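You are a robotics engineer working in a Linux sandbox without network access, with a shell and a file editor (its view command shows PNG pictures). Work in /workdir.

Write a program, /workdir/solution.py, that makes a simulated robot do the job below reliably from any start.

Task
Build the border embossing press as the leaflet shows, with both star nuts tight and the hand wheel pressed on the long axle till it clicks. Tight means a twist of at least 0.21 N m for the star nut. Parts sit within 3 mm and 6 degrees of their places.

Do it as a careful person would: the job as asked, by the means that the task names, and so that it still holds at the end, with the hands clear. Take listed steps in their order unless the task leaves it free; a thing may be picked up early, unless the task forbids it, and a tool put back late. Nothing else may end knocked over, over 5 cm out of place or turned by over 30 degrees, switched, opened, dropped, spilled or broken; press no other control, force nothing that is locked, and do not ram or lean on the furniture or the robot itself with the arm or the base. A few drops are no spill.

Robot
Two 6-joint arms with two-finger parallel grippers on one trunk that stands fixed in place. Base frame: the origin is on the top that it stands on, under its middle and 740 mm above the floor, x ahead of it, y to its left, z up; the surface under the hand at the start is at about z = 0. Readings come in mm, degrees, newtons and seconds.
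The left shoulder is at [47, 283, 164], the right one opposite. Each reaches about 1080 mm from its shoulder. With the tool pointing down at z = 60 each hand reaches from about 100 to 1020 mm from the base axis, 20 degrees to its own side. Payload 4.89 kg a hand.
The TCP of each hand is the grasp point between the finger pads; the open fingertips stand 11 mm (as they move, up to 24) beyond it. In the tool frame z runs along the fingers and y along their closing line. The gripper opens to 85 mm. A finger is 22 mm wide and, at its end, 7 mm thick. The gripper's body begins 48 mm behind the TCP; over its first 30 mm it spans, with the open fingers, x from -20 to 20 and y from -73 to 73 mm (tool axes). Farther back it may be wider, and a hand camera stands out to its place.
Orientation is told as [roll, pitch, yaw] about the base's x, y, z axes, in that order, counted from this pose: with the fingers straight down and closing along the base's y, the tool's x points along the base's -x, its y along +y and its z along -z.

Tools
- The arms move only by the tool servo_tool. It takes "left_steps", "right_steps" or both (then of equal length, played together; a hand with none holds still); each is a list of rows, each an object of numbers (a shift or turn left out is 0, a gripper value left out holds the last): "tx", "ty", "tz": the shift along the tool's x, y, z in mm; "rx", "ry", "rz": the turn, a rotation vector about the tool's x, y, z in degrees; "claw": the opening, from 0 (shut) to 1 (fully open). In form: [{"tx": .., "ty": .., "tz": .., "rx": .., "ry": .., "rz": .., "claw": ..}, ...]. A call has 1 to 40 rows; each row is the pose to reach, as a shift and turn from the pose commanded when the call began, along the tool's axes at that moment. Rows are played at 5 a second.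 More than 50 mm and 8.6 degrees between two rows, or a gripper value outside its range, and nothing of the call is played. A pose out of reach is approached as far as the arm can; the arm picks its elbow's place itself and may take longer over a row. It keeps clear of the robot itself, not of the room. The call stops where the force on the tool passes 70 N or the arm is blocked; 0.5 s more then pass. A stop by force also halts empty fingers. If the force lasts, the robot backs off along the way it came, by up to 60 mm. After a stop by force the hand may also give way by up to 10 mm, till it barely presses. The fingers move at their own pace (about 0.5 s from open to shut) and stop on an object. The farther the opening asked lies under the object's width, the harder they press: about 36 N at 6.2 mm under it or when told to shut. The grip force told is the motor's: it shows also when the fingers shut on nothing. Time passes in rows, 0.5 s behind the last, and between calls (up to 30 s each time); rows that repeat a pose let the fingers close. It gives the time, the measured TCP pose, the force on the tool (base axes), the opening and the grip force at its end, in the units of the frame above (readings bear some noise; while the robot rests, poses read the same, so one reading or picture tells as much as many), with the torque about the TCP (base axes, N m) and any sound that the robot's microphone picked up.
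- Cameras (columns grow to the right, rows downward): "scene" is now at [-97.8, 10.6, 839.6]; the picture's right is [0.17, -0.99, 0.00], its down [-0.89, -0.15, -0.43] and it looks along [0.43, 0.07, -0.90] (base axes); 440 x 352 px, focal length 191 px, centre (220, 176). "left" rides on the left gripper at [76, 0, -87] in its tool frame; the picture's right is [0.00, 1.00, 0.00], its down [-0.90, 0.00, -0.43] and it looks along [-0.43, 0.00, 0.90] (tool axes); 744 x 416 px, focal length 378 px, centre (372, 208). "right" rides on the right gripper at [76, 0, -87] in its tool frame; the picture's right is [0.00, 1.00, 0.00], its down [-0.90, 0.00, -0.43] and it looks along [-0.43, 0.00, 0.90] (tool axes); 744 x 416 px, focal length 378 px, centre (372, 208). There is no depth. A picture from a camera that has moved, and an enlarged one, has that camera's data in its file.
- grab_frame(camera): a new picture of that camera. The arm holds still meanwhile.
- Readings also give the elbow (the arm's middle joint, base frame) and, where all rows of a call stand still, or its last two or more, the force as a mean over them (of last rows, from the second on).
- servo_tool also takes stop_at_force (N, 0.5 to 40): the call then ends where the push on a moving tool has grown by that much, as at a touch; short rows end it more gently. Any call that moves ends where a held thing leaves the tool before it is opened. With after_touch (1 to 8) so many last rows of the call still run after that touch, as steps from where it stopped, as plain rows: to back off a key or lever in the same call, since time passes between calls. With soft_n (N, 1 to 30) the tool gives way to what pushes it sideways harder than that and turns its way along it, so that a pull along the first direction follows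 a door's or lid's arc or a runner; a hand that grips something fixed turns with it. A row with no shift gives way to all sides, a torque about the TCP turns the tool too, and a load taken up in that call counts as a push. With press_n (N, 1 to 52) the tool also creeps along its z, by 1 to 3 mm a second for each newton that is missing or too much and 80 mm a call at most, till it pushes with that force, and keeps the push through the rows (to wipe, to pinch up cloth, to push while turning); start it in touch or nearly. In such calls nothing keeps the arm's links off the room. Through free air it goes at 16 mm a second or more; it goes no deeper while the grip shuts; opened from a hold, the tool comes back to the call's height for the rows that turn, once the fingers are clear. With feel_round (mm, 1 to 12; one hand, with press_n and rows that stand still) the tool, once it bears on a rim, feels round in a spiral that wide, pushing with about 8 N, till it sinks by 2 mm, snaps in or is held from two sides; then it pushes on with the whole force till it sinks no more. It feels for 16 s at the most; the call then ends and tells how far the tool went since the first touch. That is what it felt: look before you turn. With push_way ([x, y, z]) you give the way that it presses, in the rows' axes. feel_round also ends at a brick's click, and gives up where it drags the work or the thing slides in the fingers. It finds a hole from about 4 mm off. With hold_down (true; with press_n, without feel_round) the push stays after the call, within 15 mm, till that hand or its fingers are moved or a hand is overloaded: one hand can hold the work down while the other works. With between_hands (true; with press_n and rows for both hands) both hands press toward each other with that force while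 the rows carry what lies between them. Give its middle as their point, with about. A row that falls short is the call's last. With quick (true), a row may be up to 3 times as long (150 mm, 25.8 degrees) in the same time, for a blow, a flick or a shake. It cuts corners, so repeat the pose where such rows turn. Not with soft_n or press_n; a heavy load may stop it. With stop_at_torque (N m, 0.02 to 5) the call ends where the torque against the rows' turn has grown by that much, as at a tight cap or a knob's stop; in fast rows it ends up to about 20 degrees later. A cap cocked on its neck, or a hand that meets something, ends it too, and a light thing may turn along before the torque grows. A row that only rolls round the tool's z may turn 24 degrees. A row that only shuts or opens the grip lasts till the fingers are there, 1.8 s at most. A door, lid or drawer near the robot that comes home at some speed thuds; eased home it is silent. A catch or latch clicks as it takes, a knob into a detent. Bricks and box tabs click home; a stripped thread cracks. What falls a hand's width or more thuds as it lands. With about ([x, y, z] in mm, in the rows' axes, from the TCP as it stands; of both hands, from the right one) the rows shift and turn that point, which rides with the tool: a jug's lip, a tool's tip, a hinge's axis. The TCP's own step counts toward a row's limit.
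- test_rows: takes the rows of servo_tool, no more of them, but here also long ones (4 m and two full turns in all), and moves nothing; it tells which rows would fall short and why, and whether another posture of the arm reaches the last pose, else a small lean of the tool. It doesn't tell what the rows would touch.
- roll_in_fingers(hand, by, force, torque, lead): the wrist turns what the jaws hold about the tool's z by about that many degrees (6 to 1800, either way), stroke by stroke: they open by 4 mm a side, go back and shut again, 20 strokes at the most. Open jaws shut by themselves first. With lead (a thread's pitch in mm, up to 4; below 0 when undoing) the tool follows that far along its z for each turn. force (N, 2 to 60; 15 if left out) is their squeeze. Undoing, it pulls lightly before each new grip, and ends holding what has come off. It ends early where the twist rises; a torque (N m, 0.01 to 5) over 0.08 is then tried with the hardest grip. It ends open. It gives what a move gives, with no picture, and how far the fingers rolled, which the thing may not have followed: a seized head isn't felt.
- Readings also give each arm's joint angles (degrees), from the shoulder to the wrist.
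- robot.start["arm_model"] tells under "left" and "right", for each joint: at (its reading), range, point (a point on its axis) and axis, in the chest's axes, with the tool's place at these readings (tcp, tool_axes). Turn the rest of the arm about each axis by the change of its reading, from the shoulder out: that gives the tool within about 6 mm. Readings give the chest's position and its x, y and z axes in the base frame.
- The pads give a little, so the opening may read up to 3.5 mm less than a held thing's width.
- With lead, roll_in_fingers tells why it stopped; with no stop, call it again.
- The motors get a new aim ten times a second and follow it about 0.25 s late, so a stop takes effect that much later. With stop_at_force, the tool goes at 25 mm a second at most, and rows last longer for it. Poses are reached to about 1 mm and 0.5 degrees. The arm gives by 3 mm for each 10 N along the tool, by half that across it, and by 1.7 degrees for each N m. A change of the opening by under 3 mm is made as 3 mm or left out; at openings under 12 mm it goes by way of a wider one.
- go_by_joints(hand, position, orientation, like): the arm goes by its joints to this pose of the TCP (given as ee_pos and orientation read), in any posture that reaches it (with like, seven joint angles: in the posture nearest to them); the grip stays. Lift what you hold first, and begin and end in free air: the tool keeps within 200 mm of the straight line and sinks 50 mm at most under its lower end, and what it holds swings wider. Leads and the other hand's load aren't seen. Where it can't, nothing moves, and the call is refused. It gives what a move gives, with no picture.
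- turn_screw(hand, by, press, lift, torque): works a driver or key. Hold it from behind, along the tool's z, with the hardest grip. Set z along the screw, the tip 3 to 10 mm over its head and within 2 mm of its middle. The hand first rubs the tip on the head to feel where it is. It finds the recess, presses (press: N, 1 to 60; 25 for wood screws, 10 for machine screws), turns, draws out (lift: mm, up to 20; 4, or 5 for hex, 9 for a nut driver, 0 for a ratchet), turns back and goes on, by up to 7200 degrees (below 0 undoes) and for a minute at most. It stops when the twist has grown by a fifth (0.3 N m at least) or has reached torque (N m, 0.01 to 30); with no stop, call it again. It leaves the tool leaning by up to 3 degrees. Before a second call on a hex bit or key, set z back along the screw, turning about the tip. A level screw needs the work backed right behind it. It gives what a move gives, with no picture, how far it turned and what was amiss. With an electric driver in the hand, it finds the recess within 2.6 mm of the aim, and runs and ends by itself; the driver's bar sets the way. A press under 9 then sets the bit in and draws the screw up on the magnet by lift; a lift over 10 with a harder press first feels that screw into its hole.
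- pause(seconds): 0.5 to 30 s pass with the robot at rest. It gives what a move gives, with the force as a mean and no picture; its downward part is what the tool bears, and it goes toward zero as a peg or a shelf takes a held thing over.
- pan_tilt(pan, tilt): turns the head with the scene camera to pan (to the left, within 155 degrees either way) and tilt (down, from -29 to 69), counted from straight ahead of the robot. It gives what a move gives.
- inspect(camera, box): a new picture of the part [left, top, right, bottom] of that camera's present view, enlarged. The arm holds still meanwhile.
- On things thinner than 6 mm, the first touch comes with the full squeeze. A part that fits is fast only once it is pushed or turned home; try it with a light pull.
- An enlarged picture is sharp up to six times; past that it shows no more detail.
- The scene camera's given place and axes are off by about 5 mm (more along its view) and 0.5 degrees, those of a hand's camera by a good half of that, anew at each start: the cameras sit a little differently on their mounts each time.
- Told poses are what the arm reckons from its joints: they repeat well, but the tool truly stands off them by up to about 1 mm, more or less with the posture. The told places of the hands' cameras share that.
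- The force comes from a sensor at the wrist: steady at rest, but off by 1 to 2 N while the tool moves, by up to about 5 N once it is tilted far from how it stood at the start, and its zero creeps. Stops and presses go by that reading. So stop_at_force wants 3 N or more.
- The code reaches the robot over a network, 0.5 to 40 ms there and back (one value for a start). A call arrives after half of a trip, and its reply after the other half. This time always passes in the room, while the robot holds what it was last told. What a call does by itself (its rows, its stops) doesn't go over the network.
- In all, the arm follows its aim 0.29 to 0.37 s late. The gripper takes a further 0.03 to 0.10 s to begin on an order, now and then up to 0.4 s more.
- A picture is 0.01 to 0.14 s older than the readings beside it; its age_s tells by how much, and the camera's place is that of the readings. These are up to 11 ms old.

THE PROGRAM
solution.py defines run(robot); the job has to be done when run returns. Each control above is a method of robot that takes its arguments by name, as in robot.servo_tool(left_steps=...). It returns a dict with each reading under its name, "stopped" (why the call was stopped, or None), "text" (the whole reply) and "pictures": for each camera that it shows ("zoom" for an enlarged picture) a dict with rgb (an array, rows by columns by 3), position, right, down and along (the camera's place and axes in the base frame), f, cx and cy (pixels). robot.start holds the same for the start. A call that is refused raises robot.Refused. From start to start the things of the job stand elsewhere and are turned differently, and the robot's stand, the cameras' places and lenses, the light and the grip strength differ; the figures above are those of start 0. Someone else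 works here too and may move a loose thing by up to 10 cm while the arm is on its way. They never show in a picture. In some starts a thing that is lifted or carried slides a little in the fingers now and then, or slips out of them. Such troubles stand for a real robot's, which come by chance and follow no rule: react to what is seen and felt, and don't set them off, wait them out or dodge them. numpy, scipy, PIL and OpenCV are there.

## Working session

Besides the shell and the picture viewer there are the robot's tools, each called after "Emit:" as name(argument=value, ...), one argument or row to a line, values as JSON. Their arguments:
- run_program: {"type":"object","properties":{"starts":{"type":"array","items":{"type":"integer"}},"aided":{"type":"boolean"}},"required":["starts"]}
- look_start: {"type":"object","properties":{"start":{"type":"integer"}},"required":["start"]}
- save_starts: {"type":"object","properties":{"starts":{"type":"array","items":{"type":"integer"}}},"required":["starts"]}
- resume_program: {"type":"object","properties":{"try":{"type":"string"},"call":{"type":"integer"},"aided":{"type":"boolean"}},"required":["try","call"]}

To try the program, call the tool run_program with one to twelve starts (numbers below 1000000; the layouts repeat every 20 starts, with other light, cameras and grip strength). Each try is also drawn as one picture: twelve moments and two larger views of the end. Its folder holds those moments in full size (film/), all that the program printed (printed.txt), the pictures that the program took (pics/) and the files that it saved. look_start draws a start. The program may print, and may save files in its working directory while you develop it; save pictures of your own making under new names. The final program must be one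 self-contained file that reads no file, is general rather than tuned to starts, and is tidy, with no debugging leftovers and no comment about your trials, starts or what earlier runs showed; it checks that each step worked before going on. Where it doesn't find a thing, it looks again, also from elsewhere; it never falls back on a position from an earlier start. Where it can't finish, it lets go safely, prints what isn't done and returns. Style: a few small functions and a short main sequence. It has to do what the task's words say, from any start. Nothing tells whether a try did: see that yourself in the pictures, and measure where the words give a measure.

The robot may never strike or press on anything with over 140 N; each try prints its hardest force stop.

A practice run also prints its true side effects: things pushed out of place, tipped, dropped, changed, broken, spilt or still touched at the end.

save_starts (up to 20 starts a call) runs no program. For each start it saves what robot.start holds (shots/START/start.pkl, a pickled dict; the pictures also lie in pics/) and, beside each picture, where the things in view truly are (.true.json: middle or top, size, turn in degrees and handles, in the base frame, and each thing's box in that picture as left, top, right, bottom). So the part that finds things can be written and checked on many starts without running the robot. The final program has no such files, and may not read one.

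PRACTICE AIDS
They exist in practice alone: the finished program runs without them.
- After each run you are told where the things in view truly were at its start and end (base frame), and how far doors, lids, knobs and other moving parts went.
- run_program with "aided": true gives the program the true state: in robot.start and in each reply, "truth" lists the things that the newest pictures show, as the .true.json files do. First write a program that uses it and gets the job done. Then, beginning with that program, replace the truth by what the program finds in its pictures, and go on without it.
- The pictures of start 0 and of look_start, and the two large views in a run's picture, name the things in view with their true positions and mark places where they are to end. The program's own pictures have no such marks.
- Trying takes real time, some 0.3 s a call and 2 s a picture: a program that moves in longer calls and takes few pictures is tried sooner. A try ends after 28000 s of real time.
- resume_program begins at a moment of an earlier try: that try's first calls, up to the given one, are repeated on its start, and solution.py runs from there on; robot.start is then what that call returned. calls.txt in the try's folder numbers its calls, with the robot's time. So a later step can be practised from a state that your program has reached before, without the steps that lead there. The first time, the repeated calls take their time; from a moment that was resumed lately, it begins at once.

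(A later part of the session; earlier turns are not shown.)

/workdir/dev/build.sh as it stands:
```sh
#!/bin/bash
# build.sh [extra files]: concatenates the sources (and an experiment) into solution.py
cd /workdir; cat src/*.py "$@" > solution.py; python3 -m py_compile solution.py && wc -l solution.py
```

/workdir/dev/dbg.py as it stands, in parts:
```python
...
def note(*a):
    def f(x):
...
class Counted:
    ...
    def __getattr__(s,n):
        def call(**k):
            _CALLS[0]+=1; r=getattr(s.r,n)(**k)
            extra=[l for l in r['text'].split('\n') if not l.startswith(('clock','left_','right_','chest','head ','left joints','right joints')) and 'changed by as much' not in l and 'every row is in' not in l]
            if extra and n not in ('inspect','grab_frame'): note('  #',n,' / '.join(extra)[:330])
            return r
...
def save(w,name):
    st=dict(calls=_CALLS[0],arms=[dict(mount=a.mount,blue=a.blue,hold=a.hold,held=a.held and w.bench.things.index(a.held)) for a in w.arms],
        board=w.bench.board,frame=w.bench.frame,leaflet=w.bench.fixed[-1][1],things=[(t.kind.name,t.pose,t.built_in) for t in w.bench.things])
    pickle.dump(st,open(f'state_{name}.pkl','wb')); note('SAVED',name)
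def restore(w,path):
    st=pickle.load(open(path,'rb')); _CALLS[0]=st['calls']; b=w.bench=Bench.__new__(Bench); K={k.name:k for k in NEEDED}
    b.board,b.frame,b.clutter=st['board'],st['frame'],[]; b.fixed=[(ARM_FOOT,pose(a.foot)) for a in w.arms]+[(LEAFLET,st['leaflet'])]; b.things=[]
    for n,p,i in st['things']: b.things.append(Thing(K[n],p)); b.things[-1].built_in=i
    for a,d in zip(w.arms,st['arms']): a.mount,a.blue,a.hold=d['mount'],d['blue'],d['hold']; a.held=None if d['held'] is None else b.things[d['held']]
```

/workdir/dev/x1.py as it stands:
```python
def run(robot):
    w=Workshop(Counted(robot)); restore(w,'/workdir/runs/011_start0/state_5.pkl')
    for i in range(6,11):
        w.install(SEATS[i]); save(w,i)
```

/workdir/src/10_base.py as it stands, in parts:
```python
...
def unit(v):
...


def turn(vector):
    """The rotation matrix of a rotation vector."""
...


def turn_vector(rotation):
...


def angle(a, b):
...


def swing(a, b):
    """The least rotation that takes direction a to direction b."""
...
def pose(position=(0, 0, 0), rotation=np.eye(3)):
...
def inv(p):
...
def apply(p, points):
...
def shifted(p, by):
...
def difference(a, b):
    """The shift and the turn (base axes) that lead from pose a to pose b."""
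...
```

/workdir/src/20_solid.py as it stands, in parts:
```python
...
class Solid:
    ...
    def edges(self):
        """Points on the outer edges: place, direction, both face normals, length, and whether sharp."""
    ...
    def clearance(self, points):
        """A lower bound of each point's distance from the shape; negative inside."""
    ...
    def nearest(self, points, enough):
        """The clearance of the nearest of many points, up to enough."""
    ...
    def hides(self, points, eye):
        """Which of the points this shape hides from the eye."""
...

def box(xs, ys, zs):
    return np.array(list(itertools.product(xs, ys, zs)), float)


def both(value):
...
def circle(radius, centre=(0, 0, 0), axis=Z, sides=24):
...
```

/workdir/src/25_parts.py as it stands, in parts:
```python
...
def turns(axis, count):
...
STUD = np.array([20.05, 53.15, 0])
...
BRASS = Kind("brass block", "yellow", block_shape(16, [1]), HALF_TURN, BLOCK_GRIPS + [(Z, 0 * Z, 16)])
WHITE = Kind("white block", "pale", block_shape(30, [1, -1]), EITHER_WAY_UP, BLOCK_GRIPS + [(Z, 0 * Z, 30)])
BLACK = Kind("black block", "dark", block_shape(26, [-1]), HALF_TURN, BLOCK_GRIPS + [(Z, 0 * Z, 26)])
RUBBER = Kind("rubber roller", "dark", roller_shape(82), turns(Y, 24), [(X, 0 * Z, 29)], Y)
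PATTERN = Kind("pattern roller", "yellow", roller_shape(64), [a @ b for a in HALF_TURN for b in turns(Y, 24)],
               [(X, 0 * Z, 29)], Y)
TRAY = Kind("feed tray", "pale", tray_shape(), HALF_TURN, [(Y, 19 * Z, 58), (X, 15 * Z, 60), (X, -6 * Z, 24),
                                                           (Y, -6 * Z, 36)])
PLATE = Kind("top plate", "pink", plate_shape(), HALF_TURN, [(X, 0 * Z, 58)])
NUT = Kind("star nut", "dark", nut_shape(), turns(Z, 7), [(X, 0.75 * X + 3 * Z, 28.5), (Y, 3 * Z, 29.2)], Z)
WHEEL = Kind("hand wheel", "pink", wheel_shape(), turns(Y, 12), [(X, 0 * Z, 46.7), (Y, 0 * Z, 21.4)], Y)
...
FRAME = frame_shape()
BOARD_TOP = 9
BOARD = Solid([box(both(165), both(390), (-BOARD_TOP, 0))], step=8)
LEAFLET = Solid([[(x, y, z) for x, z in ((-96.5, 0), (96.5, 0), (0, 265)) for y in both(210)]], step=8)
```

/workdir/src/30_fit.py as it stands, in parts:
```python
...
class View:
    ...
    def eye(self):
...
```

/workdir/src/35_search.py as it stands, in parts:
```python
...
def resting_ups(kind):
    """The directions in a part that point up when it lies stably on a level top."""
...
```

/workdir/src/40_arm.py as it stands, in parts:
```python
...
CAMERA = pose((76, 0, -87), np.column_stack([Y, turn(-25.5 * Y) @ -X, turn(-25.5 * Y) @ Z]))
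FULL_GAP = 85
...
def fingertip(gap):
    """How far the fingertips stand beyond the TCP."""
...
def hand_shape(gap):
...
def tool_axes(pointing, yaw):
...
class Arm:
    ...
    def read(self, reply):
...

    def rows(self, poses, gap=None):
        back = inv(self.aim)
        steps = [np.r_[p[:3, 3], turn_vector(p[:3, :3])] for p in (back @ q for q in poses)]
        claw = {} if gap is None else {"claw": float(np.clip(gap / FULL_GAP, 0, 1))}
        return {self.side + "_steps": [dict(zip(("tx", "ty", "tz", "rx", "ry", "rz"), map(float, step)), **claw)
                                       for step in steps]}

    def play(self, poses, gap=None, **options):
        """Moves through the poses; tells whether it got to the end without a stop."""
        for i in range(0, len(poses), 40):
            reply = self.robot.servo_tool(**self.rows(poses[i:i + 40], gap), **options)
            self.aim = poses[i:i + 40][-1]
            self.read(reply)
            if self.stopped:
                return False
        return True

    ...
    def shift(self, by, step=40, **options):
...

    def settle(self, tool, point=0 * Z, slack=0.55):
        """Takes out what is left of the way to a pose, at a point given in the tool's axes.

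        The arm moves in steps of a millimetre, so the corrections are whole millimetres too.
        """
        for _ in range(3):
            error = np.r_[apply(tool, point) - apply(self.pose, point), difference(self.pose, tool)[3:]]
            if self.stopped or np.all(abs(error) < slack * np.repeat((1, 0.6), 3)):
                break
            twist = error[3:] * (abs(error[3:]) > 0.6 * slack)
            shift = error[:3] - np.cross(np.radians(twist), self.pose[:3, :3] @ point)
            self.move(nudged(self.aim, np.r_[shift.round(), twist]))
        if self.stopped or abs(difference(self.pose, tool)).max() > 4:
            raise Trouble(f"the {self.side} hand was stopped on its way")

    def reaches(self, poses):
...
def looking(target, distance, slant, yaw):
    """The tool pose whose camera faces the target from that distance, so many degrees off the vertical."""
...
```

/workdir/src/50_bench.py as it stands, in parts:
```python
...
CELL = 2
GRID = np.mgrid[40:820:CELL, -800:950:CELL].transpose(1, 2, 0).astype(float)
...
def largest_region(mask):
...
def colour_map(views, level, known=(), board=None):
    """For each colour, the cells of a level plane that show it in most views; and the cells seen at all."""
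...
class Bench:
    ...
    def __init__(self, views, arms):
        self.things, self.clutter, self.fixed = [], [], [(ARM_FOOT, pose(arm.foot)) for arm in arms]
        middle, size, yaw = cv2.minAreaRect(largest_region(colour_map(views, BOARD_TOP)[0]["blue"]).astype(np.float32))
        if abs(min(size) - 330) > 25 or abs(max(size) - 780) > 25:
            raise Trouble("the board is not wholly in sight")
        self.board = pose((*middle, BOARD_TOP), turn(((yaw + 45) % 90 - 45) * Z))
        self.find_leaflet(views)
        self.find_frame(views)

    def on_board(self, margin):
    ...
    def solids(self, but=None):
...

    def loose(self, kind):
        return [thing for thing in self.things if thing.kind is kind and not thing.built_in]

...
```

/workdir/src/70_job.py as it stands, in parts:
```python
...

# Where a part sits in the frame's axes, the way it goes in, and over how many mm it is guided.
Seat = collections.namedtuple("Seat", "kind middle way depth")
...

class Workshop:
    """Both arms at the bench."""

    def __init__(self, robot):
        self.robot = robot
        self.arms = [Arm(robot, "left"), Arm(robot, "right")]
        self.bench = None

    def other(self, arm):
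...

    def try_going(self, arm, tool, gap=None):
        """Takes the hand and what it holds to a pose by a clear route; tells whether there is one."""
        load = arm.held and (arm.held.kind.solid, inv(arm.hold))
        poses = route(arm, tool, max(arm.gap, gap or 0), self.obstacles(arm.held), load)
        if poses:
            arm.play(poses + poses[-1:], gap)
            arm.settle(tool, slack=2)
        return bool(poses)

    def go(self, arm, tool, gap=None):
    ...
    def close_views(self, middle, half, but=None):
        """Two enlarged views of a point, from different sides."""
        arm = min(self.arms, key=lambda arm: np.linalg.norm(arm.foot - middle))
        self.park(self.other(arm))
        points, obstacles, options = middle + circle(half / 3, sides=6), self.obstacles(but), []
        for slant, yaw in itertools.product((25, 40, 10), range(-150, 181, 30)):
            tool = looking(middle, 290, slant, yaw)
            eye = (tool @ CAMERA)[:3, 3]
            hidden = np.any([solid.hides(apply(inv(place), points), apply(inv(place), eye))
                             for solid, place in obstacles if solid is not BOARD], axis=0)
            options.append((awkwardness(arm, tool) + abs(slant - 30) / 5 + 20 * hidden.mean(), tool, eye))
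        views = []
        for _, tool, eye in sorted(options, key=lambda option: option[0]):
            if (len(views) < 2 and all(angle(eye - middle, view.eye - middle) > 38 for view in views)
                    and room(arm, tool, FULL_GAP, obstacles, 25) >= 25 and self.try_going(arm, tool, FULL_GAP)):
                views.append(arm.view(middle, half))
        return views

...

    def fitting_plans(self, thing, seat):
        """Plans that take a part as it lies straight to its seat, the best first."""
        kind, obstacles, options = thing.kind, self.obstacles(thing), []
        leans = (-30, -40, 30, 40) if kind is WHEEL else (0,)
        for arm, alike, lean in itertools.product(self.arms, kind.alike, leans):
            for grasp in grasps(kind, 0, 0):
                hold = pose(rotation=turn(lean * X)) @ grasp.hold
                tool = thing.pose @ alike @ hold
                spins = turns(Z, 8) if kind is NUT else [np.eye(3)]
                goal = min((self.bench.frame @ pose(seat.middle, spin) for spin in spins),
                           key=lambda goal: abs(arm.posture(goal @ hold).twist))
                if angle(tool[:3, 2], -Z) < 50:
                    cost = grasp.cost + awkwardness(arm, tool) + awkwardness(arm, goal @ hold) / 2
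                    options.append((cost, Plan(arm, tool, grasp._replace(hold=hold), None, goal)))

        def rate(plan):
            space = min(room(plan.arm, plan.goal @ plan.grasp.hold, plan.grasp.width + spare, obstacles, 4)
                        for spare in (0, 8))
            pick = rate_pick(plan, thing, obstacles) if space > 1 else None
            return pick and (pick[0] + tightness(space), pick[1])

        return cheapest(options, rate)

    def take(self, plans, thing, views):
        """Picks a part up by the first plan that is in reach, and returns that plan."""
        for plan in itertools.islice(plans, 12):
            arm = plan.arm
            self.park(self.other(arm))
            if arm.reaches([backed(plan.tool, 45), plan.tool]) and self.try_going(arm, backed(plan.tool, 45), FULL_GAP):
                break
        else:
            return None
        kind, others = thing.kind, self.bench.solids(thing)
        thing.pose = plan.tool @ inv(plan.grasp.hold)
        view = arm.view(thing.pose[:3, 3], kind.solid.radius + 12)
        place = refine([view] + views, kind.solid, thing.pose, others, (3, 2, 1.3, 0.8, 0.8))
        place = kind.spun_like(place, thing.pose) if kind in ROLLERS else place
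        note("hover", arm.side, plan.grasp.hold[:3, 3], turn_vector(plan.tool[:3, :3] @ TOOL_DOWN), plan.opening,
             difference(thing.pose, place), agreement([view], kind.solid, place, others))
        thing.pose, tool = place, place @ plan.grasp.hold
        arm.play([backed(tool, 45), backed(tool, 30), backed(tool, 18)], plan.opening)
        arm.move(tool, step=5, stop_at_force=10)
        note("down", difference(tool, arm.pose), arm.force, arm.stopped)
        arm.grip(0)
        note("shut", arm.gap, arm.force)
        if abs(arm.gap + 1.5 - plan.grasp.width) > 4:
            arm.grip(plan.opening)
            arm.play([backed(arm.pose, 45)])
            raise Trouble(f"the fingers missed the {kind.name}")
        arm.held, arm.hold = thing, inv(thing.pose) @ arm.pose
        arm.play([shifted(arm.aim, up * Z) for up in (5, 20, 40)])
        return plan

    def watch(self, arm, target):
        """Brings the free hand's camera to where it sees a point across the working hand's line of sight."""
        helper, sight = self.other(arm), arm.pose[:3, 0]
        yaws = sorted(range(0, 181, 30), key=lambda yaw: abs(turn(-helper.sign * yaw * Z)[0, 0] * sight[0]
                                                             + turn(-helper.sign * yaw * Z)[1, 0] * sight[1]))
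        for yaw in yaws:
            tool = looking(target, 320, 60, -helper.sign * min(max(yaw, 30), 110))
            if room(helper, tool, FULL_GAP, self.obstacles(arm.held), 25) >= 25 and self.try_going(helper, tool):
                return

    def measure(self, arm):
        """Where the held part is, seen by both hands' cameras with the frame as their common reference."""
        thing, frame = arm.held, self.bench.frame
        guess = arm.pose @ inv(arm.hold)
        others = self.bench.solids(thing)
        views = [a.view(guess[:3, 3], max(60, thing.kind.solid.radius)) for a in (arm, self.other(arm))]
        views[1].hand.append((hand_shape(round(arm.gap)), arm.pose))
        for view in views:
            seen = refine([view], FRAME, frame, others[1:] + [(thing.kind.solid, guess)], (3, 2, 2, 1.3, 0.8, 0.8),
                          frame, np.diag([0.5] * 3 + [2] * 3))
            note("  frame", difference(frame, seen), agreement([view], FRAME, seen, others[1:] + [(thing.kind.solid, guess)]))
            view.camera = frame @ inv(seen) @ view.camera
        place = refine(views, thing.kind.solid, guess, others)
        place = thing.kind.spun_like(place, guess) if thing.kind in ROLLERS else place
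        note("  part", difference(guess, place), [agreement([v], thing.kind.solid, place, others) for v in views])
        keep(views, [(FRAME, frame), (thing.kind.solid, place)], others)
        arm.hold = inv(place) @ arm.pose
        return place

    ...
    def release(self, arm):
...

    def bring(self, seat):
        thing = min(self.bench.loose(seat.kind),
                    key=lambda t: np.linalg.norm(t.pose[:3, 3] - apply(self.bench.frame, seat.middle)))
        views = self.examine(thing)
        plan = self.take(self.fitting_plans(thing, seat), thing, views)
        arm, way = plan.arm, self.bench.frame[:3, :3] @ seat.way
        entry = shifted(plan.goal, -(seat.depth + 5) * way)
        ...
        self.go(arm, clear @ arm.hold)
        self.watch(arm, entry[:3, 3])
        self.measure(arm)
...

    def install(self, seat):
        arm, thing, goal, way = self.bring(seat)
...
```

```bash
cd /workdir && cat runs/014_start0/printed.txt | grep -v ' frame' | cut -c1-150 | head -40
```

```text
[252]   # test_rows left hand would fall short: row 26, 27, 28, 29, 30 (row 26: joint 6 at its end (1 is at the shoulder); short by 1.0 mm and 81.0 de
[253]   # test_rows left hand would fall short: row 26, 27, 28, 29, 30 (row 26: joint 6 at its end (1 is at the shoulder); short by 1.0 mm and 81.0 de
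[254]   # test_rows left hand would fall short: row 26, 27, 28, 29, 30 (row 26: joint 6 at its end (1 is at the shoulder); short by 1.0 mm and 81.0 de
[255]   # test_rows left hand would fall short: row 26, 27, 28, 29, 30 (row 26: joint 6 at its end (1 is at the shoulder); short by 1.0 mm and 81.0 de
[256]   # test_rows left hand would fall short: row 25, 26, 27, 28, 29, 30 (row 25: joint 6 at its end (1 is at the shoulder); short by 1.0 mm and 81.
[257]   # test_rows left hand would fall short: row 24, 25, 26, 27, 28, 29, 30 (row 24: joint 6 at its end (1 is at the shoulder); short by 1.0 mm and
[258]   # test_rows left hand would fall short: row 23, 24, 25, 26, 27, 28, 29, 30 (row 23: joint 6 at its end (1 is at the shoulder); short by 1.0 mm
[259]   # test_rows left hand would fall short: row 26, 27, 28, 29, 30 (row 26: joint 6 at its end (1 is at the shoulder); short by 3.0 mm and 84.0 de
[260]   # test_rows left hand would fall short: row 26, 27, 28, 29, 30 (row 26: joint 6 at its end (1 is at the shoulder); short by 3.0 mm and 84.0 de
[261]   # test_rows left hand would fall short: row 26, 27, 28, 29, 30 (row 26: joint 6 at its end (1 is at the shoulder); short by 2.0 mm and 84.0 de
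[262]   # test_rows left hand would fall short: row 25, 26, 27, 28, 29, 30 (row 25: joint 6 at its end (1 is at the shoulder); short by 2.0 mm and 84.
[263]   # test_rows left hand would fall short: row 24, 25, 26, 27, 28, 29, 30 (row 24: joint 6 at its end (1 is at the shoulder); short by 2.0 mm and
[264]   # test_rows left hand would fall short: row 23, 24, 25, 26, 27, 28, 29, 30 (row 23: joint 6 at its end (1 is at the shoulder); short by 5.0 mm
[265]   # test_rows left hand would fall short: row 23, 24, 25, 26, 27, 28, 29, 30 (row 23: joint 6 at its end (1 is at the shoulder); short by 1.0 mm
[266]   # test_rows left hand would fall short: row 23, 24, 25, 26, 27, 28, 29, 30 (row 23: joint 6 at its end (1 is at the shoulder); short by 1.0 mm
[267]   # test_rows left hand would fall short: row 23, 24, 25, 26, 27, 28, 29, 30 (row 23: joint 6 at its end (1 is at the shoulder); short by 1.0 mm
[268]   # test_rows left hand would fall short: row 23, 24, 25, 26, 27, 28, 29, 30 (row 23: joint 6 at its end (1 is at the shoulder); short by 1.0 mm
[269]   # test_rows left hand would fall short: row 23, 24, 25, 26, 27, 28, 29, 30 (row 23: joint 6 at its end (1 is at the shoulder); short by 1.0 mm
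[270]   # test_rows left hand would fall short: row 22, 23, 24, 25, 26, 27, 28, 29, 30 (row 22: joint 6 at its end (1 is at the shoulder); short by 1.
[271]   # test_rows left hand would fall short: row 22, 23, 24, 25, 26, 27, 28, 29, 30 (row 22: joint 6 at its end (1 is at the shoulder); short by 2.
[272]   # test_rows left hand would fall short: row 23, 24, 25, 26, 27, 28, 29, 30 (row 23: joint 6 at its end (1 is at the shoulder); short by 5.0 mm
[273]   # test_rows left hand would fall short: row 23, 24, 25, 26, 27, 28, 29, 30 (row 23: joint 6 at its end (1 is at the shoulder); short by 4.0 mm
[274]   # test_rows left hand would fall short: row 23, 24, 25, 26, 27, 28, 29, 30 (row 23: joint 6 at its end (1 is at the shoulder); short by 4.0 mm
[275]   # test_rows left hand would fall short: row 22, 23, 24, 25, 26, 27, 28, 29, 30 (row 22: joint 6 at its end (1 is at the shoulder); short by 2.
[276]   # test_rows left hand would fall short: row 22, 23, 24, 25, 26, 27, 28, 29, 30 (row 22: joint 6 at its end (1 is at the shoulder); short by 4.
[277]   # test_rows left hand would fall short: row 21, 22, 23, 24, 25, 26, 27, 28, 29, 30 (row 21: joint 6 at its end (1 is at the shoulder); short b
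[277] examined black block 0.97 [1.1, 0.28, -1.39]
[280]   # test_rows right hand would fall short: row 1, 2 (row 1: the arm would meet the other arm; short by 97.0 mm and 10.0 degrees; no clear postur
[281]   # test_rows right hand would fall short: row 1, 2 (row 1: the arm would meet the other arm; short by 93.0 mm and 9.0 degrees; no clear posture
[282]   # test_rows right hand would fall short: row 1, 2 (row 1: the arm would meet the other arm; short by 97.0 mm and 10.0 degrees; no clear postur
[283]   # test_rows right hand would fall short: row 1, 2 (row 1: the arm would meet the other arm; short by 97.0 mm and 10.0 degrees; no clear postur
[284]   # test_rows right hand would fall short: row 1, 2 (row 1: the arm would meet the other arm; short by 93.0 mm and 9.0 degrees; no clear posture
[285]   # test_rows right hand would fall short: row 1, 2 (row 1: the arm would meet the other arm; short by 101.0 mm and 11.0 degrees; no clear postu
[286]   # test_rows right hand would fall short: row 1, 2 (row 1: the arm would meet the other arm; short by 97.0 mm and 10.0 degrees; no clear postur
[287]   # test_rows right hand would fall short: row 1, 2 (row 1: the arm would meet the other arm; short by 97.0 mm and 10.0 degrees; no clear postur
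[288]   # test_rows right hand would fall short: row 1, 2 (row 1: the arm would meet the other arm; short by 97.0 mm and 10.0 degrees; no clear postur
[289]   # test_rows right hand would fall short: row 1, 2 (row 1: the arm would meet the other arm; short by 93.0 mm and 9.0 degrees; no clear posture
[290]   # test_rows right hand would fall short: row 1, 2 (row 1: the arm would meet the other arm; short by 90.0 mm and 9.0 degrees; no clear posture
[291]   # test_rows right hand would fall short: row 1, 2 (row 1: the arm would meet the other arm; short by 101.0 mm and 11.0 degrees; no clear postu
Traceback (most recent call last):
```

```bash
cd /workdir && cat > src/60_plan.py <<'E'
# ---------------------------------------------------------------- planning grasps and routes

# hold is the tool's pose in the part's axes; tool is where the part is taken, goal where it is to go.
Grasp = collections.namedtuple("Grasp", "hold width cost")
Plan = collections.namedtuple("Plan", "arm grasp tool goal opening", defaults=[None, None])
APPROACH = 45


def distance(solid, place, obstacles, enough=12):
    """The least distance of a placed solid from the table and the obstacles, up to enough."""
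    corners = apply(place, solid.corners)
    least = min(enough, corners[:, 2].min())
    low, high = corners.min(axis=0) - enough, corners.max(axis=0) + enough
    for other, where in obstacles:
        theirs = apply(where, other.corners)
        if np.all(theirs.min(axis=0) < high) and np.all(theirs.max(axis=0) > low):
            between = inv(where) @ place
            least = min(least, other.nearest(apply(between, solid.edges()[0]), least),
                        solid.nearest(apply(inv(between), other.edges()[0]), least))
    return least


def room(arm, tool, gap, obstacles, enough=12):
    """How far the hand and wrist keep from everything; negative where the arm can't take that pose."""
    _, _, wrist, slack = arm.posture(tool)
    if slack < 0:
        return slack
    least = min([wrist[:, 2].min()] + [solid.clearance(apply(inv(place), wrist)).min() for solid, place in obstacles
                                       if solid is LEAFLET or solid is FRAME]) - 55
    return least if least < 0 else distance(hand_shape(round(gap)), tool, obstacles, min(least, enough))


def route(arm, end, gap, obstacles, onward=()):
    """Poses that lead the hand and its load clear of everything to a pose, or None.

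    The poses in onward have to be in reach from there.
    """
    def space(tool):
        hand = room(arm, tool, gap, obstacles)
        return min(hand, distance(arm.held.kind.solid, tool @ inv(arm.hold), obstacles)) if arm.held else hand

    start = arm.aim
    wanted = min(space(start), space(end)) - 1
    hub = pose((420, (start[1, 3] + end[1, 3]) / 2, 0), tool_axes(-Z, (arm.yaw(start) + arm.yaw(end)) / 2))
    for by_hub, height in itertools.product((0, 1), (0, 80, 120, 170, 220, 290, 360)) if space(end) > 0 else ():
        stops = [start] + [shifted(p, max(0, height - p[2, 3]) * Z) for p in [start] + [hub] * by_hub + [end]] + [end]
        legs = [(a, b) for a, b in zip(stops, stops[1:]) if abs(difference(a, b)).max() > 0.01]
        if all(space(p) > wanted for leg in legs for p in arm.line(*leg, 15)):
            poses = [p for leg in legs for p in arm.line(*leg) + [leg[1]]] or [end]
            if arm.reaches(poses + list(onward)):
                return poses
    return None


@functools.cache
def contacts(kind, index):
    """Points of the two faces that the pads touch in one of a part's grips."""
    line, middle, width = kind.grips[index]
    plane = np.mgrid[-34:34:0.7, -34:34:0.7].reshape(2, -1).T @ swing(Z, line).T[:2] + middle
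    faces = [plane + side * (width / 2 - 0.5) * line for side in both(1)]
    return [face[kind.solid.clearance(face) < 0] for face in faces]


@functools.cache
def grasps(kind, index, lean):
    """Ways to take a part in one of its grips, with the tool turned by lean about the closing line."""
    line, middle, width = kind.grips[index]
    pointing = turn(lean * line) @ (X if abs(line[2]) > 0.5 else -Z)
    across, found = np.cross(line, pointing), []
    for depth, aside in itertools.product(range(-8, 13, 2), (0, -4, 4, -8, 8)):
        tip = middle + depth * pointing + aside * across
        covered = min(np.sum((abs((face - tip) @ across) < 10) & (abs((face - tip) @ pointing + 14) < 13))
                      for face in contacts(kind, index))
        found.append((covered, tip, abs(aside)))
    most, result = max(covered for covered, _, _ in found), []
    for (covered, tip, aside), side in itertools.product(found, both(1)):
        hold = pose(tip - fingertip(width) * pointing, np.column_stack([side * across, side * line, pointing]))
        if covered > 0.3 * most:
            result.append(Grasp(hold, width, 20 * (1 - covered / most) + 0.5 * aside + 3 * index))
    return result


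def cheapest(options, rate):
    """Yields options, given as (cost, option), by rising cost.

    rate(option) is called only as needed; it gives a further cost and the completed option, or None.
    """
    queue = [(cost, i, option, False) for i, (cost, option) in enumerate(options)]
    heapq.heapify(queue)
    while queue:
        cost, i, option, rated = heapq.heappop(queue)
        if rated:
            yield option
        elif rating := rate(option):
            heapq.heappush(queue, (cost + rating[0], i, rating[1], True))


def awkwardness(arm, tool):
    """A cost for a leaning tool, a cramped arm and a reach across to the other side."""
    posture = arm.posture(tool)
    return (angle(tool[:3, 2], -Z) ** 2 / 150 + abs(posture.twist) / 60 + max(0, 40 - posture.slack) / 4
            + max(0, -arm.sign * tool[1, 3]) / 15)


def tightness(space):
    return 3 * max(0, 3.5 - space) ** 2


def backed(tool, by):
    return shifted(tool, -by * tool[:3, 2])


def rate_pick(plan, kind, obstacles):
    """The cost of how closely the hand passes things as it takes a part, and the plan with its opening."""
    arm, (hold, width, _), aloft = plan.arm, plan.grasp, pose(500 * Z)
    shut = room(arm, plan.tool, width, obstacles, 4)
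    if shut > 1 and distance(hand_shape(round(width + 5)), aloft @ hold, [(kind.solid, aloft)]) > 1.5:
        for spare in (16, 9):
            space = min(room(arm, backed(plan.tool, by), width + spare, obstacles, shut) for by in (0, 15, APPROACH))
            if space > 1:
                return tightness(space) + (16 - spare) / 2, plan._replace(opening=width + spare)
    return None


def room_to_release(arm, tool, width, obstacles):
    return min(room(arm, backed(tool, by), width + spare, obstacles, 4) for by, spare in ((0, 0), (0, 8), (30, 8)))


def picks(arms, thing, indices, leans):
    """All the ways of both arms to take a part that aren't far out of the question, as (cost, plan)."""
    kind, seen = thing.kind, set()
    for alike, index, lean in itertools.product(kind.alike, indices, leans):
        place = thing.pose @ alike
        for grasp in grasps(kind, index, lean):
            tool = place @ grasp.hold
            if tool[2, 2] < -0.4 and abs(tool[2, 1]) < 0.6:
                yield from ((grasp.cost, Plan(arm, grasp, tool)) for arm in arms)


def fitting_plans(arms, bench, thing, seat):
    """Plans that take a part from where it lies straight to its seat, the best first."""
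    kind, obstacles = thing.kind, bench.obstacles(thing)
    goals = [bench.frame @ pose(seat.middle, spin) for spin in (turns(Z, 8) if kind is NUT else [np.eye(3)])]

    def rate(plan):
        arm, (hold, width, _) = plan.arm, plan.grasp
        goal = min(goals, key=lambda goal: awkwardness(arm, goal @ hold))
        pick = rate_pick(plan._replace(goal=goal), kind, obstacles)
        if pick and (space := room_to_release(arm, goal @ hold, width, obstacles)) > 1:
            return pick[0] + tightness(space) + awkwardness(arm, plan.tool) + awkwardness(arm, goal @ hold), pick[1]
        return None

    return cheapest([(cost + rough_cost(plan), plan) for cost, plan in picks(arms, thing, [0], seat.leans)
                     if kind is not NUT or abs(plan.grasp.hold[1, 3]) < 1], rate)


def rough_cost(plan):
    return (angle(plan.tool[:3, 2], -Z) ** 2 + angle(plan.grasp.hold[:3, 2], -Z) ** 2) / 150


def resting_place(arm, bench, kind, grasp, up, obstacles):
    """A pose on a free part of the board where this grasp can set a part down with that side up, or None."""
    level = swing(up, Z)
    height = BOARD_TOP - (kind.solid.corners @ level.T)[:, 2].min()
    goals = [pose((*spot, height), turn(yaw * Z) @ level) for spot in bench.free_spots(arm, kind)
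             for yaw in range(0, 360, 30)]
    for goal in sorted(goals, key=lambda goal: awkwardness(arm, goal @ grasp.hold))[:16]:
        if room_to_release(arm, goal @ grasp.hold, grasp.width, obstacles) > 1.5:
            return goal
    return None


def staging_plans(arms, bench, thing):
    """Plans that set a part down on the board, upright or at least more so, the best first."""
    kind, obstacles = thing.kind, bench.obstacles(thing)
    tipped = min(angle((thing.pose @ alike)[:3, 2], Z) for alike in kind.alike)
    ups = [Z] + [a[:3, :3] @ up for up in resting_ups(kind) for a in kind.alike if angle(up, Z) < tipped - 45]

    def rate(option):
        plan, up = option
        pick = rate_pick(plan, kind, obstacles)
        if pick and (goal := resting_place(plan.arm, bench, kind, plan.grasp, up, obstacles)) is not None:
            space = room_to_release(plan.arm, goal @ plan.grasp.hold, plan.grasp.width, obstacles)
            return pick[0] + tightness(space) + awkwardness(plan.arm, plan.tool), pick[1]._replace(goal=goal)
        return None

    return cheapest([(cost + (angle(plan.tool[:3, 2], -Z) ** 2 + lean ** 2) / 150 + angle(up, Z), (plan, up))
                     for cost, plan in picks(arms, thing, range(len(kind.grips)), range(0, 360, 15)) for up in ups
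                     if (lean := angle(plan.grasp.hold[:3, 2], -up)) < 65], rate)
E
python3 - <<'E'
p='/workdir/src/40_arm.py'; s=open(p).read()
a=s.index("    def rows(self"); b=s.index("    def play(self")
s=s[:a]+'''    def rows(self, poses, gap=None):
        rows, twist = [], np.zeros(3)
        for step in (inv(self.aim) @ tool for tool in poses):
            short = turn_vector(step[:3, :3])
            twist = min((short, short - 360 * unit(short)), key=lambda way: np.linalg.norm(way - twist))
            rows.append(dict(zip(("tx", "ty", "tz", "rx", "ry", "rz"), np.r_[step[:3, 3], twist].tolist())))
            if gap is not None:
                rows[-1]["claw"] = float(np.clip(gap / FULL_GAP, 0, 1))
        return {self.side + "_steps": rows}

'''+s[b:]
open(p,'w').write(s)

p='/workdir/src/50_bench.py'; s=open(p).read()
s=s.replace('''        middle, size, yaw = cv2.minAreaRect(largest_region(colour_map(views, BOARD_TOP)[0]["blue"]).astype(np.float32))''','''        self.bare = colour_map(views, BOARD_TOP)[0]["blue"]
        middle, size, yaw = cv2.minAreaRect(largest_region(self.bare).astype(np.float32))''')
s=s.replace('''    def loose(self, kind):''','''    def free_spots(self, arm, kind):
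        """A few places with bare board all round, within easy reach of the arm."""
        free = cv2.morphologyEx(self.bare.astype(np.uint8), cv2.MORPH_CLOSE, np.ones((3, 3), np.uint8))
        for solid, place in self.solids(arm.held):
            corners = (apply(place, solid.corners)[:, 1::-1] - GRID[0, 0, ::-1]) / CELL
            cv2.fillConvexPoly(free, cv2.convexHull(corners.round().astype(np.int32)), 0)
        space = cv2.distanceTransform(free, cv2.DIST_L2, 5) * CELL - kind.solid.radius
        worth = np.minimum(space, 45) - 0.08 * np.linalg.norm(GRID - (390, arm.sign * 200), axis=-1)
        worth[(space < 3) | (np.linalg.norm(GRID - arm.foot[:2], axis=-1) < 280)] = -np.inf
        found = []
        while len(found) < 4 and worth.max() > -np.inf:
            found.append(GRID[np.unravel_index(np.argmax(worth), worth.shape)])
            worth[np.linalg.norm(GRID - found[-1], axis=-1) < 50] = -np.inf
        return found

    def loose(self, kind):''')
open(p,'w').write(s)

p='/workdir/src/70_job.py'; s=open(p).read()
a=s.index("# Where a part sits"); b=s.index("class Workshop")
s=s[:a]+'''# Where a part sits in the frame's axes, the way it goes in, over how many mm it is guided, and how the tool may lean.
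Seat = collections.namedtuple("Seat", "kind middle depth way leans", defaults=[-Z, (0, -15, 15, -30, 30)])
SIDES, STUDS = [STUD[1] * Y, -STUD[1] * Y], [STUD, -STUD]
SEATS = ([Seat(BRASS, side + 38 * Z, 72) for side in SIDES] + [Seat(RUBBER, 45.4 * Z, 8, leans=[0])]
         + [Seat(WHITE, side + 61 * Z, 56) for side in SIDES] + [Seat(PATTERN, 75.4 * Z, 8, leans=[0])]
         + [Seat(BLACK, side + 89 * Z, 26) for side in SIDES]
         + [Seat(TRAY, x * X + 41.15 * Z, 11.5) for x in (50, -50)] + [Seat(PLATE, 106 * Z, 21, leans=[0])]
         + [Seat(NUT, stud + 118 * Z, 13, leans=[0]) for stud in STUDS]
         + [Seat(WHEEL, 45.4 * Z - 77 * Y, 16, Y, (30, 45, 60))])


'''+s[b:]
a=s.index("    def try_going("); b=s.index("    def go(")
s=s[:a]+'''    def try_going(self, arm, tool, gap=None, onward=()):
        """Takes the hand and what it holds to a pose by a clear route; tells whether there is one."""
        poses = route(arm, tool, max(arm.gap, gap or 0), self.obstacles(arm.held), onward)
        if poses:
            arm.play(poses, gap)
            arm.settle(tool, slack=2)
        return bool(poses)

'''+s[b:]
a=s.index("    def fitting_plans("); b=s.index("    def take(")
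s=s[:a]+s[b:]
s=s.replace("itertools.islice(plans, 12)","itertools.islice(plans, 30)")
s=s.replace("if arm.reaches([backed(plan.tool, 45), plan.tool]) and self.try_going(arm, backed(plan.tool, 45), FULL_GAP):","if self.try_going(arm, backed(plan.tool, APPROACH), plan.opening + 10, [plan.tool]):")
s=s.replace("self.take(self.fitting_plans(thing, seat), thing, views)",'''self.take(fitting_plans(self.arms, self.bench, thing, seat), thing, views)
        if plan is None:
            self.set_down(self.take(staging_plans(self.arms, self.bench, thing), thing, views))
            return self.bring(seat)''')
s=s.replace('''    def bring(self''','''    def set_down(self, plan):
        arm = plan.arm
        self.go(arm, shifted(plan.goal, 25 * Z) @ arm.hold)
        arm.shift(-15 * Z)
        arm.shift(-15 * Z, 3, stop_at_force=4)
        note("set down", difference(plan.goal, arm.pose @ inv(arm.hold)), arm.force)
        self.release(arm)

    def bring(self''')
a=s.index("    def watch("); b=s.index("    def measure(")
s=s[:a]+'''    def watch(self, arm, place):
        """Brings the free hand's camera to where it sees the held part across the other camera's line of sight."""
        helper, obstacles, options = self.other(arm), self.obstacles(arm.held), []
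        tool, points = place @ arm.hold, apply(place, 1.02 * arm.held.kind.solid.corners[::3])
        blinds = self.bench.solids(arm.held) + [(hand_shape(round(arm.gap)), tool)]
        sight = unit((place[:3, 3] - (tool @ CAMERA)[:3, 3]) * (1, 1, 0))
        for slant, yaw in itertools.product((60, 45), range(-150, 151, 15)):
            look = looking(place[:3, 3], 320, slant, yaw)
            options.append((awkwardness(helper, look) + 12 * abs(turn(yaw * Z)[:, 0] @ sight) + (60 - slant) / 2
                            + 15 * hidden_share(points, (look @ CAMERA)[:3, 3], blinds)
                            + 8 * helper.sign * np.sin(np.radians(yaw)), look))
        for _, look in sorted(options, key=lambda option: option[0])[:20]:
            if room(helper, look, FULL_GAP, obstacles, 25) >= 25 and self.try_going(helper, look):
                return

'''+s[b:]
s=s.replace("self.watch(arm, entry[:3, 3])","self.watch(arm, entry)")
s=s.replace('''            hidden = np.any([solid.hides(apply(inv(place), points), apply(inv(place), eye))
                             for solid, place in obstacles if solid is not BOARD], axis=0)
            options.append((awkwardness(arm, tool) + abs(slant - 30) / 5 + 20 * hidden.mean(), tool, eye))''','''            hidden = hidden_share(points, eye, obstacles[1:])
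            options.append((awkwardness(arm, tool) + abs(slant - 30) / 5 + 20 * hidden, tool, eye))''')
open(p,'w').write(s)
p='/workdir/src/20_solid.py'; s=open(p).read()
s=s.replace('''def box(xs''','''def hidden_share(points, eye, things):
    """The share of the points that the things, as (solid, pose), hide from the eye."""
    return np.any([solid.hides(apply(inv(place), points), apply(inv(place), eye)) for solid, place in things], 0).mean()


def box(xs''')
open(p,'w').write(s)
p='/workdir/dev/dbg.py'; s=open(p).read()
s=s.replace("board=w.bench.board,","board=w.bench.board,bare=w.bench.bare,")
s=s.replace("    b.board,b.frame","    b.bare=st.get('bare')\n    b.board,b.frame")
s=s.replace("    for n,p,i in st","    if b.bare is None: b.bare=b.on_board(0)&((GRID[...,0]<340)|(abs(GRID[...,1]-50)<130))\n    for n,p,i in st")
s=s.replace("if extra and n not in ('inspect','grab_frame'): note('  #',n,' / '.join(extra)[:330])","if extra and n not in ('inspect','grab_frame'): note('  #',n,' / '.join(extra)[:130 if n=='test_rows' else 400])")
open(p,'w').write(s)
E
python3 -c "
exec(open('/workdir/dev/ds.py').read())
for l in (30,-30): print(l,grasps(WHEEL,0,l)[0].hold[:3,2])"
dev/build.sh dev/dbg.py dev/x1.py
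```

```text
30 [ 0.         0.5       -0.8660254]
-30 [ 0.        -0.5       -0.8660254]
1360 solution.py
```

Emit:
resume_program(
  try="011_start0",
  call=246,
)

```text
start 0: the program ran to its end; ended at 550 s after 153 calls; force stops 0; side effects: none; picture: runs/015_start0/film.png
truly, at the start (base frame, mm): brass block middle [290.0, 185.0, 17.0], turned -93.0 degrees; brass block middle [310.0, -106.0, 17.0], turned 79.0 degrees; white block middle [269.0, -58.0, 24.0], turned -64.0 degrees; white block middle [283.0, -160.0, 24.0], turned 161.0 degrees; black block middle [223.0, 291.0, 22.0], turned 176.0 degrees; black block middle [200.0, -195.0, 22.0], turned 129.0 degrees; rubber roller middle [440.0, 256.0, 24.0], turned 180.0 degrees; pattern roller middle [370.0, 265.0, 24.0], turned -180.0 degrees; top plate middle [440.0, -175.0, 21.0], turned -90.0 degrees; feed tray middle [330.0, -286.0, 34.0], turned 6.0 degrees; feed tray middle [300.0, 384.0, 34.0], turned -19.0 degrees; hand wheel middle [251.0, -294.0, 32.0], turned -141.0 degrees; star nut middle [469.0, -44.0, 17.0], turned -40.0 degrees; star nut middle [416.0, -289.0, 17.0], turned 39.0 degrees; press leaflet middle [624.0, 102.0, 133.0], turned -91.0 degrees; teal ribbon reel middle [670.0, -450.0, 10.0], turned 90.0 degrees
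truly, at the end (base frame, mm): brass block middle [355.0, 103.0, 47.0], turned -90.0 degrees; brass block middle [355.0, -3.0, 47.0], turned 90.0 degrees; white block middle [355.0, 103.0, 70.0], turned -90.0 degrees; white block middle [355.0, -3.0, 70.0], turned 90.0 degrees; black block middle [355.0, 103.0, 101.0], turned -90.0 degrees; black block middle [355.0, -3.0, 98.0], turned 90.0 degrees; rubber roller middle [356.0, 41.0, 55.0], turned -180.0 degrees; pattern roller middle [356.0, 51.0, 85.0], turned -180.0 degrees; top plate middle [356.0, 50.0, 118.0], turned -90.0 degrees; feed tray middle [405.0, 50.0, 52.0], turned 90.0 degrees; feed tray middle [305.0, 50.0, 52.0], turned -90.0 degrees; hand wheel middle [251.0, -294.0, 32.0], turned -142.0 degrees; star nut middle [469.0, -44.0, 17.0], turned -40.0 degrees; star nut middle [416.0, -289.0, 17.0], turned 39.0 degrees; press frame middle [355.0, 50.0, 70.0], turned -90.0 degrees; blue project board middle [335.0, 50.0, 9.0], turned -90.0 degrees
 commanded pose now lies on the row's line, as far along as the tool got
[337] SAVED 8
[346] examined feed tray 0.9 [0.61, 0.07, -0.45]
[349] hover left [0.0, 0.0, 28.98] [0.01, 0.12, 71.06] 74 [-0.09, -0.0, -0.06, -0.01, 0.03, 0.01] [0.89, 325.17]
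[351] down [0.13, 0.66, 0.49, 0.36, 0.09, -0.07] [-0.3, 0.0, -0.4] None
[352] shut 58.1 [-1.0, 0.2, 2.8]
[360]   frame [0.73, 0.18, 0.84, -0.09, -0.31, 0.05] [0.73, 536.35]
[360]   frame [0.2, 0.57, 0.37, 0.09, 0.05, -0.0] [0.85, 587.83]
[360]   part [-0.56, 0.31, -0.36, -0.13, 0.11, 0.03] [[0.85, 275.53], [0.88, 246.26]]
[363]   frame [0.86, 0.18, 0.81, -0.08, -0.02, 0.02] [0.78, 472.44]
[363]   frame [0.21, 0.29, 0.06, -0.16, 0.06, 0.03] [0.87, 524.17]
[363]   part [-0.17, 0.36, -0.16, 0.11, -0.12, 0.18] [[0.79, 273.92], [0.79, 230.82]]
[365]   error [0.63, -1.12, 0.86, -0.24, 0.09, -0.12] [-0.07, 0.18, 0.26, -0.24, 0.09, -0.12]
[366] in [-0.34, -0.04, 1.34, 0.14, -0.09, 0.21] [-0.4, -0.2, 0.5] stopped in row 5 (left hand): the force on the tool changed by as much as was asked; the commanded pose now lies on the row's line, as far along as the tool got
[368] SAVED 9
[376] examined top plate 0.92 [0.43, 0.64, -0.45]
[379] hover right [0.0, 0.0, 11.98] [-0.44, -0.52, 89.97] 74 [-0.08, 0.06, 0.24, -0.03, 0.12, -0.03] [0.92, 372.99]
[381] down [1.19, -0.55, 0.46, -0.12, -0.1, -0.05] [0.0, 0.5, 0.9] None
[382] shut 58.1 [0.1, 1.0, 1.1]
[389]   frame [0.76, -0.2, 0.19, 0.04, 0.01, -0.04] [0.87, 308.03]
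[389]   frame [0.72, -0.13, -0.82, 0.04, -0.01, -0.06] [0.78, 260.26]
[389]   part [0.57, 0.07, 0.13, 0.02, 0.66, -0.02] [[0.91, 233.57], [0.91, 325.85]]
[392]   frame [0.42, -0.0, -0.1, -0.04, 0.03, 0.05] [0.87, 327.34]
[392]   frame [0.6, -0.18, -0.71, -0.11, -0.04, -0.03] [0.78, 281.37]
[392]   part [-0.28, -0.34, -0.09, 0.08, -0.01, -0.04] [[0.94, 235.24], [0.94, 326.59]]
[394]   error [-1.58, -0.29, 0.63, 0.33, 0.35, 0.08] [-0.25, 0.22, -0.08, -0.07, -0.25, 0.08]
[396]   frame [0.17, -0.22, 0.03, -0.05, -0.0, -0.04] [0.88, 328.18]
[396]   frame [0.62, -0.19, -0.74, -0.09, -0.04, -0.02] [0.79, 279.53]
[396]   part [0.09, 0.36, 0.02, 0.0, -0.09, 0.06] [[0.95, 235.62], [0.91, 325.26]]
[396]   error [-0.34, -0.14, -0.1, -0.07, -0.16, 0.02] [-0.34, -0.14, -0.1, -0.07, -0.16, 0.02]
[397] in [0.34, 0.52, 3.7, 0.07, 0.16, -0.02] [-0.2, 0.2, -0.4] stopped in row 7 (right hand): the force on the tool changed by as much as was asked; the commanded pose now lies on the row's line, as far along as the tool got
[399] SAVED 10
```

```bash
cd /workdir && cat runs/015_start0/printed.txt | grep -v ' frame' | cut -c1-150 | head -48
```

```text
[254] examined black block 0.9 [1.2, -0.11, -0.51]
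[257] hover left [5.51, 0.0, 20.57] [13.04, 11.71, -93.87] 37 [0.03, 0.07, -0.07, 0.08, 0.1, 0.05] [0.93, 137.67]
[259] down [0.37, -0.42, 0.4, 0.01, -0.17, 0.02] [-0.8, 0.6, -1.1] None
[260] shut 20.9 [-0.8, 0.7, -0.8]
[267]   part [0.14, 1.36, 0.76, -0.63, -0.94, 0.07] [[0.83, 112.99], [0.88, 124.14]]
[270]   part [0.47, -0.17, -0.12, 1.7, 0.01, -0.12] [[0.78, 88.5], [0.88, 122.32]]
[271]   error [-0.47, 0.25, -0.08, -1.71, 0.14, -0.03] [0.4, 0.22, 0.02, -0.08, -0.06, 0.0]
[273]   part [-0.16, -0.56, 0.16, -0.41, 0.22, 0.25] [[0.75, 89.7], [0.93, 123.08]]
[276]   error [0.56, 0.78, -0.14, 0.33, -0.28, -0.24] [0.42, -0.36, 0.2, -0.34, 0.12, -0.25]
[277] in [0.47, -0.6, 4.0, 0.24, -0.12, 0.28] [-0.7, 0.5, 0.8] stopped in row 8 (left hand): the force on the tool changed by as much as was asked; th
[279] SAVED 6
[287] examined black block 0.91 [0.42, 0.54, 1.08]
[290] hover right [6.03, 0.0, 22.51] [-4.96, 13.82, 39.38] 37 [0.02, 0.01, -0.01, -0.05, 0.07, -0.08] [0.95, 137.64]
[292] down [0.14, 0.61, 0.28, -0.04, -0.28, -0.26] [-1.4, -0.2, 1.5] None
[293] shut 21.3 [-1.5, -0.2, 1.5]
[300]   part [-0.48, 0.54, 0.04, 0.64, -0.01, -0.25] [[0.83, 90.4], [0.91, 124.6]]
[303]   part [-0.25, 0.13, -0.32, -0.34, -0.04, 0.47] [[0.82, 92.9], [0.95, 124.23]]
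[304]   error [-0.51, 0.22, 0.27, 0.22, 0.25, 0.11] [0.59, 0.33, 0.17, 0.22, 0.25, 0.01]
[305] in [-0.15, 0.06, -0.19, -0.22, -0.35, -0.11] [-1.3, 0.0, 1.8] stopped in row 8 (right hand): the force on the tool changed by as much as was ask
[307] SAVED 7
[315] examined feed tray 0.9 [0.16, 0.13, 0.37]
[318] hover right [0.0, 0.0, 28.98] [0.14, -0.07, -84.0] 74 [-0.02, 0.0, 0.01, 0.11, -0.01, 0.01] [0.92, 324.72]
[320] down [-0.16, -0.14, 0.08, 0.06, -0.04, -0.31] [-0.2, 0.5, 1.1] None
[321] shut 58.1 [-0.3, 0.2, 3.1]
[328]   part [-0.37, 0.18, 0.06, -0.31, 0.12, -0.27] [[0.81, 271.78], [0.91, 254.26]]
[331]   part [0.12, 0.15, 0.15, 0.0, 0.21, 0.01] [[0.83, 308.69], [0.8, 230.72]]
[334]   error [-0.81, 0.31, -0.47, 0.1, -0.08, 0.31] [0.59, -0.89, -0.87, 0.1, -0.08, 0.31]
[335] in [-0.19, 0.78, 2.17, -0.1, 0.08, -0.31] [0.3, -0.4, 1.6] stopped in row 5 (right hand): the force on the tool changed by as much as was asked;
[337] SAVED 8
[346] examined feed tray 0.9 [0.61, 0.07, -0.45]
[349] hover left [0.0, 0.0, 28.98] [0.01, 0.12, 71.06] 74 [-0.09, -0.0, -0.06, -0.01, 0.03, 0.01] [0.89, 325.17]
[351] down [0.13, 0.66, 0.49, 0.36, 0.09, -0.07] [-0.3, 0.0, -0.4] None
[352] shut 58.1 [-1.0, 0.2, 2.8]
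[360]   part [-0.56, 0.31, -0.36, -0.13, 0.11, 0.03] [[0.85, 275.53], [0.88, 246.26]]
[363]   part [-0.17, 0.36, -0.16, 0.11, -0.12, 0.18] [[0.79, 273.92], [0.79, 230.82]]
[365]   error [0.63, -1.12, 0.86, -0.24, 0.09, -0.12] [-0.07, 0.18, 0.26, -0.24, 0.09, -0.12]
[366] in [-0.34, -0.04, 1.34, 0.14, -0.09, 0.21] [-0.4, -0.2, 0.5] stopped in row 5 (left hand): the force on the tool changed by as much as was asked
[368] SAVED 9
[376] examined top plate 0.92 [0.43, 0.64, -0.45]
[379] hover right [0.0, 0.0, 11.98] [-0.44, -0.52, 89.97] 74 [-0.08, 0.06, 0.24, -0.03, 0.12, -0.03] [0.92, 372.99]
[381] down [1.19, -0.55, 0.46, -0.12, -0.1, -0.05] [0.0, 0.5, 0.9] None
[382] shut 58.1 [0.1, 1.0, 1.1]
[389]   part [0.57, 0.07, 0.13, 0.02, 0.66, -0.02] [[0.91, 233.57], [0.91, 325.85]]
[392]   part [-0.28, -0.34, -0.09, 0.08, -0.01, -0.04] [[0.94, 235.24], [0.94, 326.59]]
[394]   error [-1.58, -0.29, 0.63, 0.33, 0.35, 0.08] [-0.25, 0.22, -0.08, -0.07, -0.25, 0.08]
[396]   part [0.09, 0.36, 0.02, 0.0, -0.09, 0.06] [[0.95, 235.62], [0.91, 325.26]]
[396]   error [-0.34, -0.14, -0.1, -0.07, -0.16, 0.02] [-0.34, -0.14, -0.1, -0.07, -0.16, 0.02]
[397] in [0.34, 0.52, 3.7, 0.07, 0.16, -0.02] [-0.2, 0.2, -0.4] stopped in row 7 (right hand): the force on the tool changed by as much as was asked; 
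```

```bash
cd /workdir && python3 - <<'E'
p='/workdir/src/70_job.py'; s=open(p).read()
a=s.index("    def install(")
s=s[:a]+'''    def slide_in(self, arm, goal, way):
        """Slides the held part to its goal, wiggling it under a light push where it hangs; gives what is left."""
        def left():
            return (goal[:3, 3] - (arm.pose @ inv(arm.hold))[:3, 3]) @ way

        for radius in (1.2, 1.8, 2.6):
            arm.shift((left() + 3) * way, 5, stop_at_force=6)
            note("in", difference(goal, arm.pose @ inv(arm.hold)), arm.force)
            if left() < 1 or not arm.holding():
                break
            middle = arm.aim
            arm.play([shifted(middle, by) for by in circle(radius, axis=way, sides=12)] + [middle] * 2, press_n=8,
                     push_way=(way @ middle[:3, :3]).tolist())
            note("wiggled", difference(goal, arm.pose @ inv(arm.hold)), arm.force)
            if left() < 1:
                break
        return left()

    def install(self, seat):
        arm, thing, goal, way = self.bring(seat)
        self.slide_in(arm, goal, way.round())
        if seat.kind is TRAY:
            arm.play([arm.aim] * 8, press_n=25); note("pressed", difference(goal, arm.pose @ inv(arm.hold)), arm.force)
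            arm.shift(10 * Z); arm.shift(-15 * Z, 3, stop_at_force=4);  note("again", difference(goal, arm.pose @ inv(arm.hold)), arm.force); self.measure(arm)
        self.release(arm)
        thing.built_in = True
'''
open(p,'w').write(s)
p='/workdir/src/40_arm.py'; s=open(p).read()
s=s.replace('''    def settle(''','''    def holding(self):
        return self.held is not None and self.gap > 5

    def settle(''')
open(p,'w').write(s)
E
dev/build.sh dev/dbg.py dev/x1.py
```

```text
1383 solution.py
```

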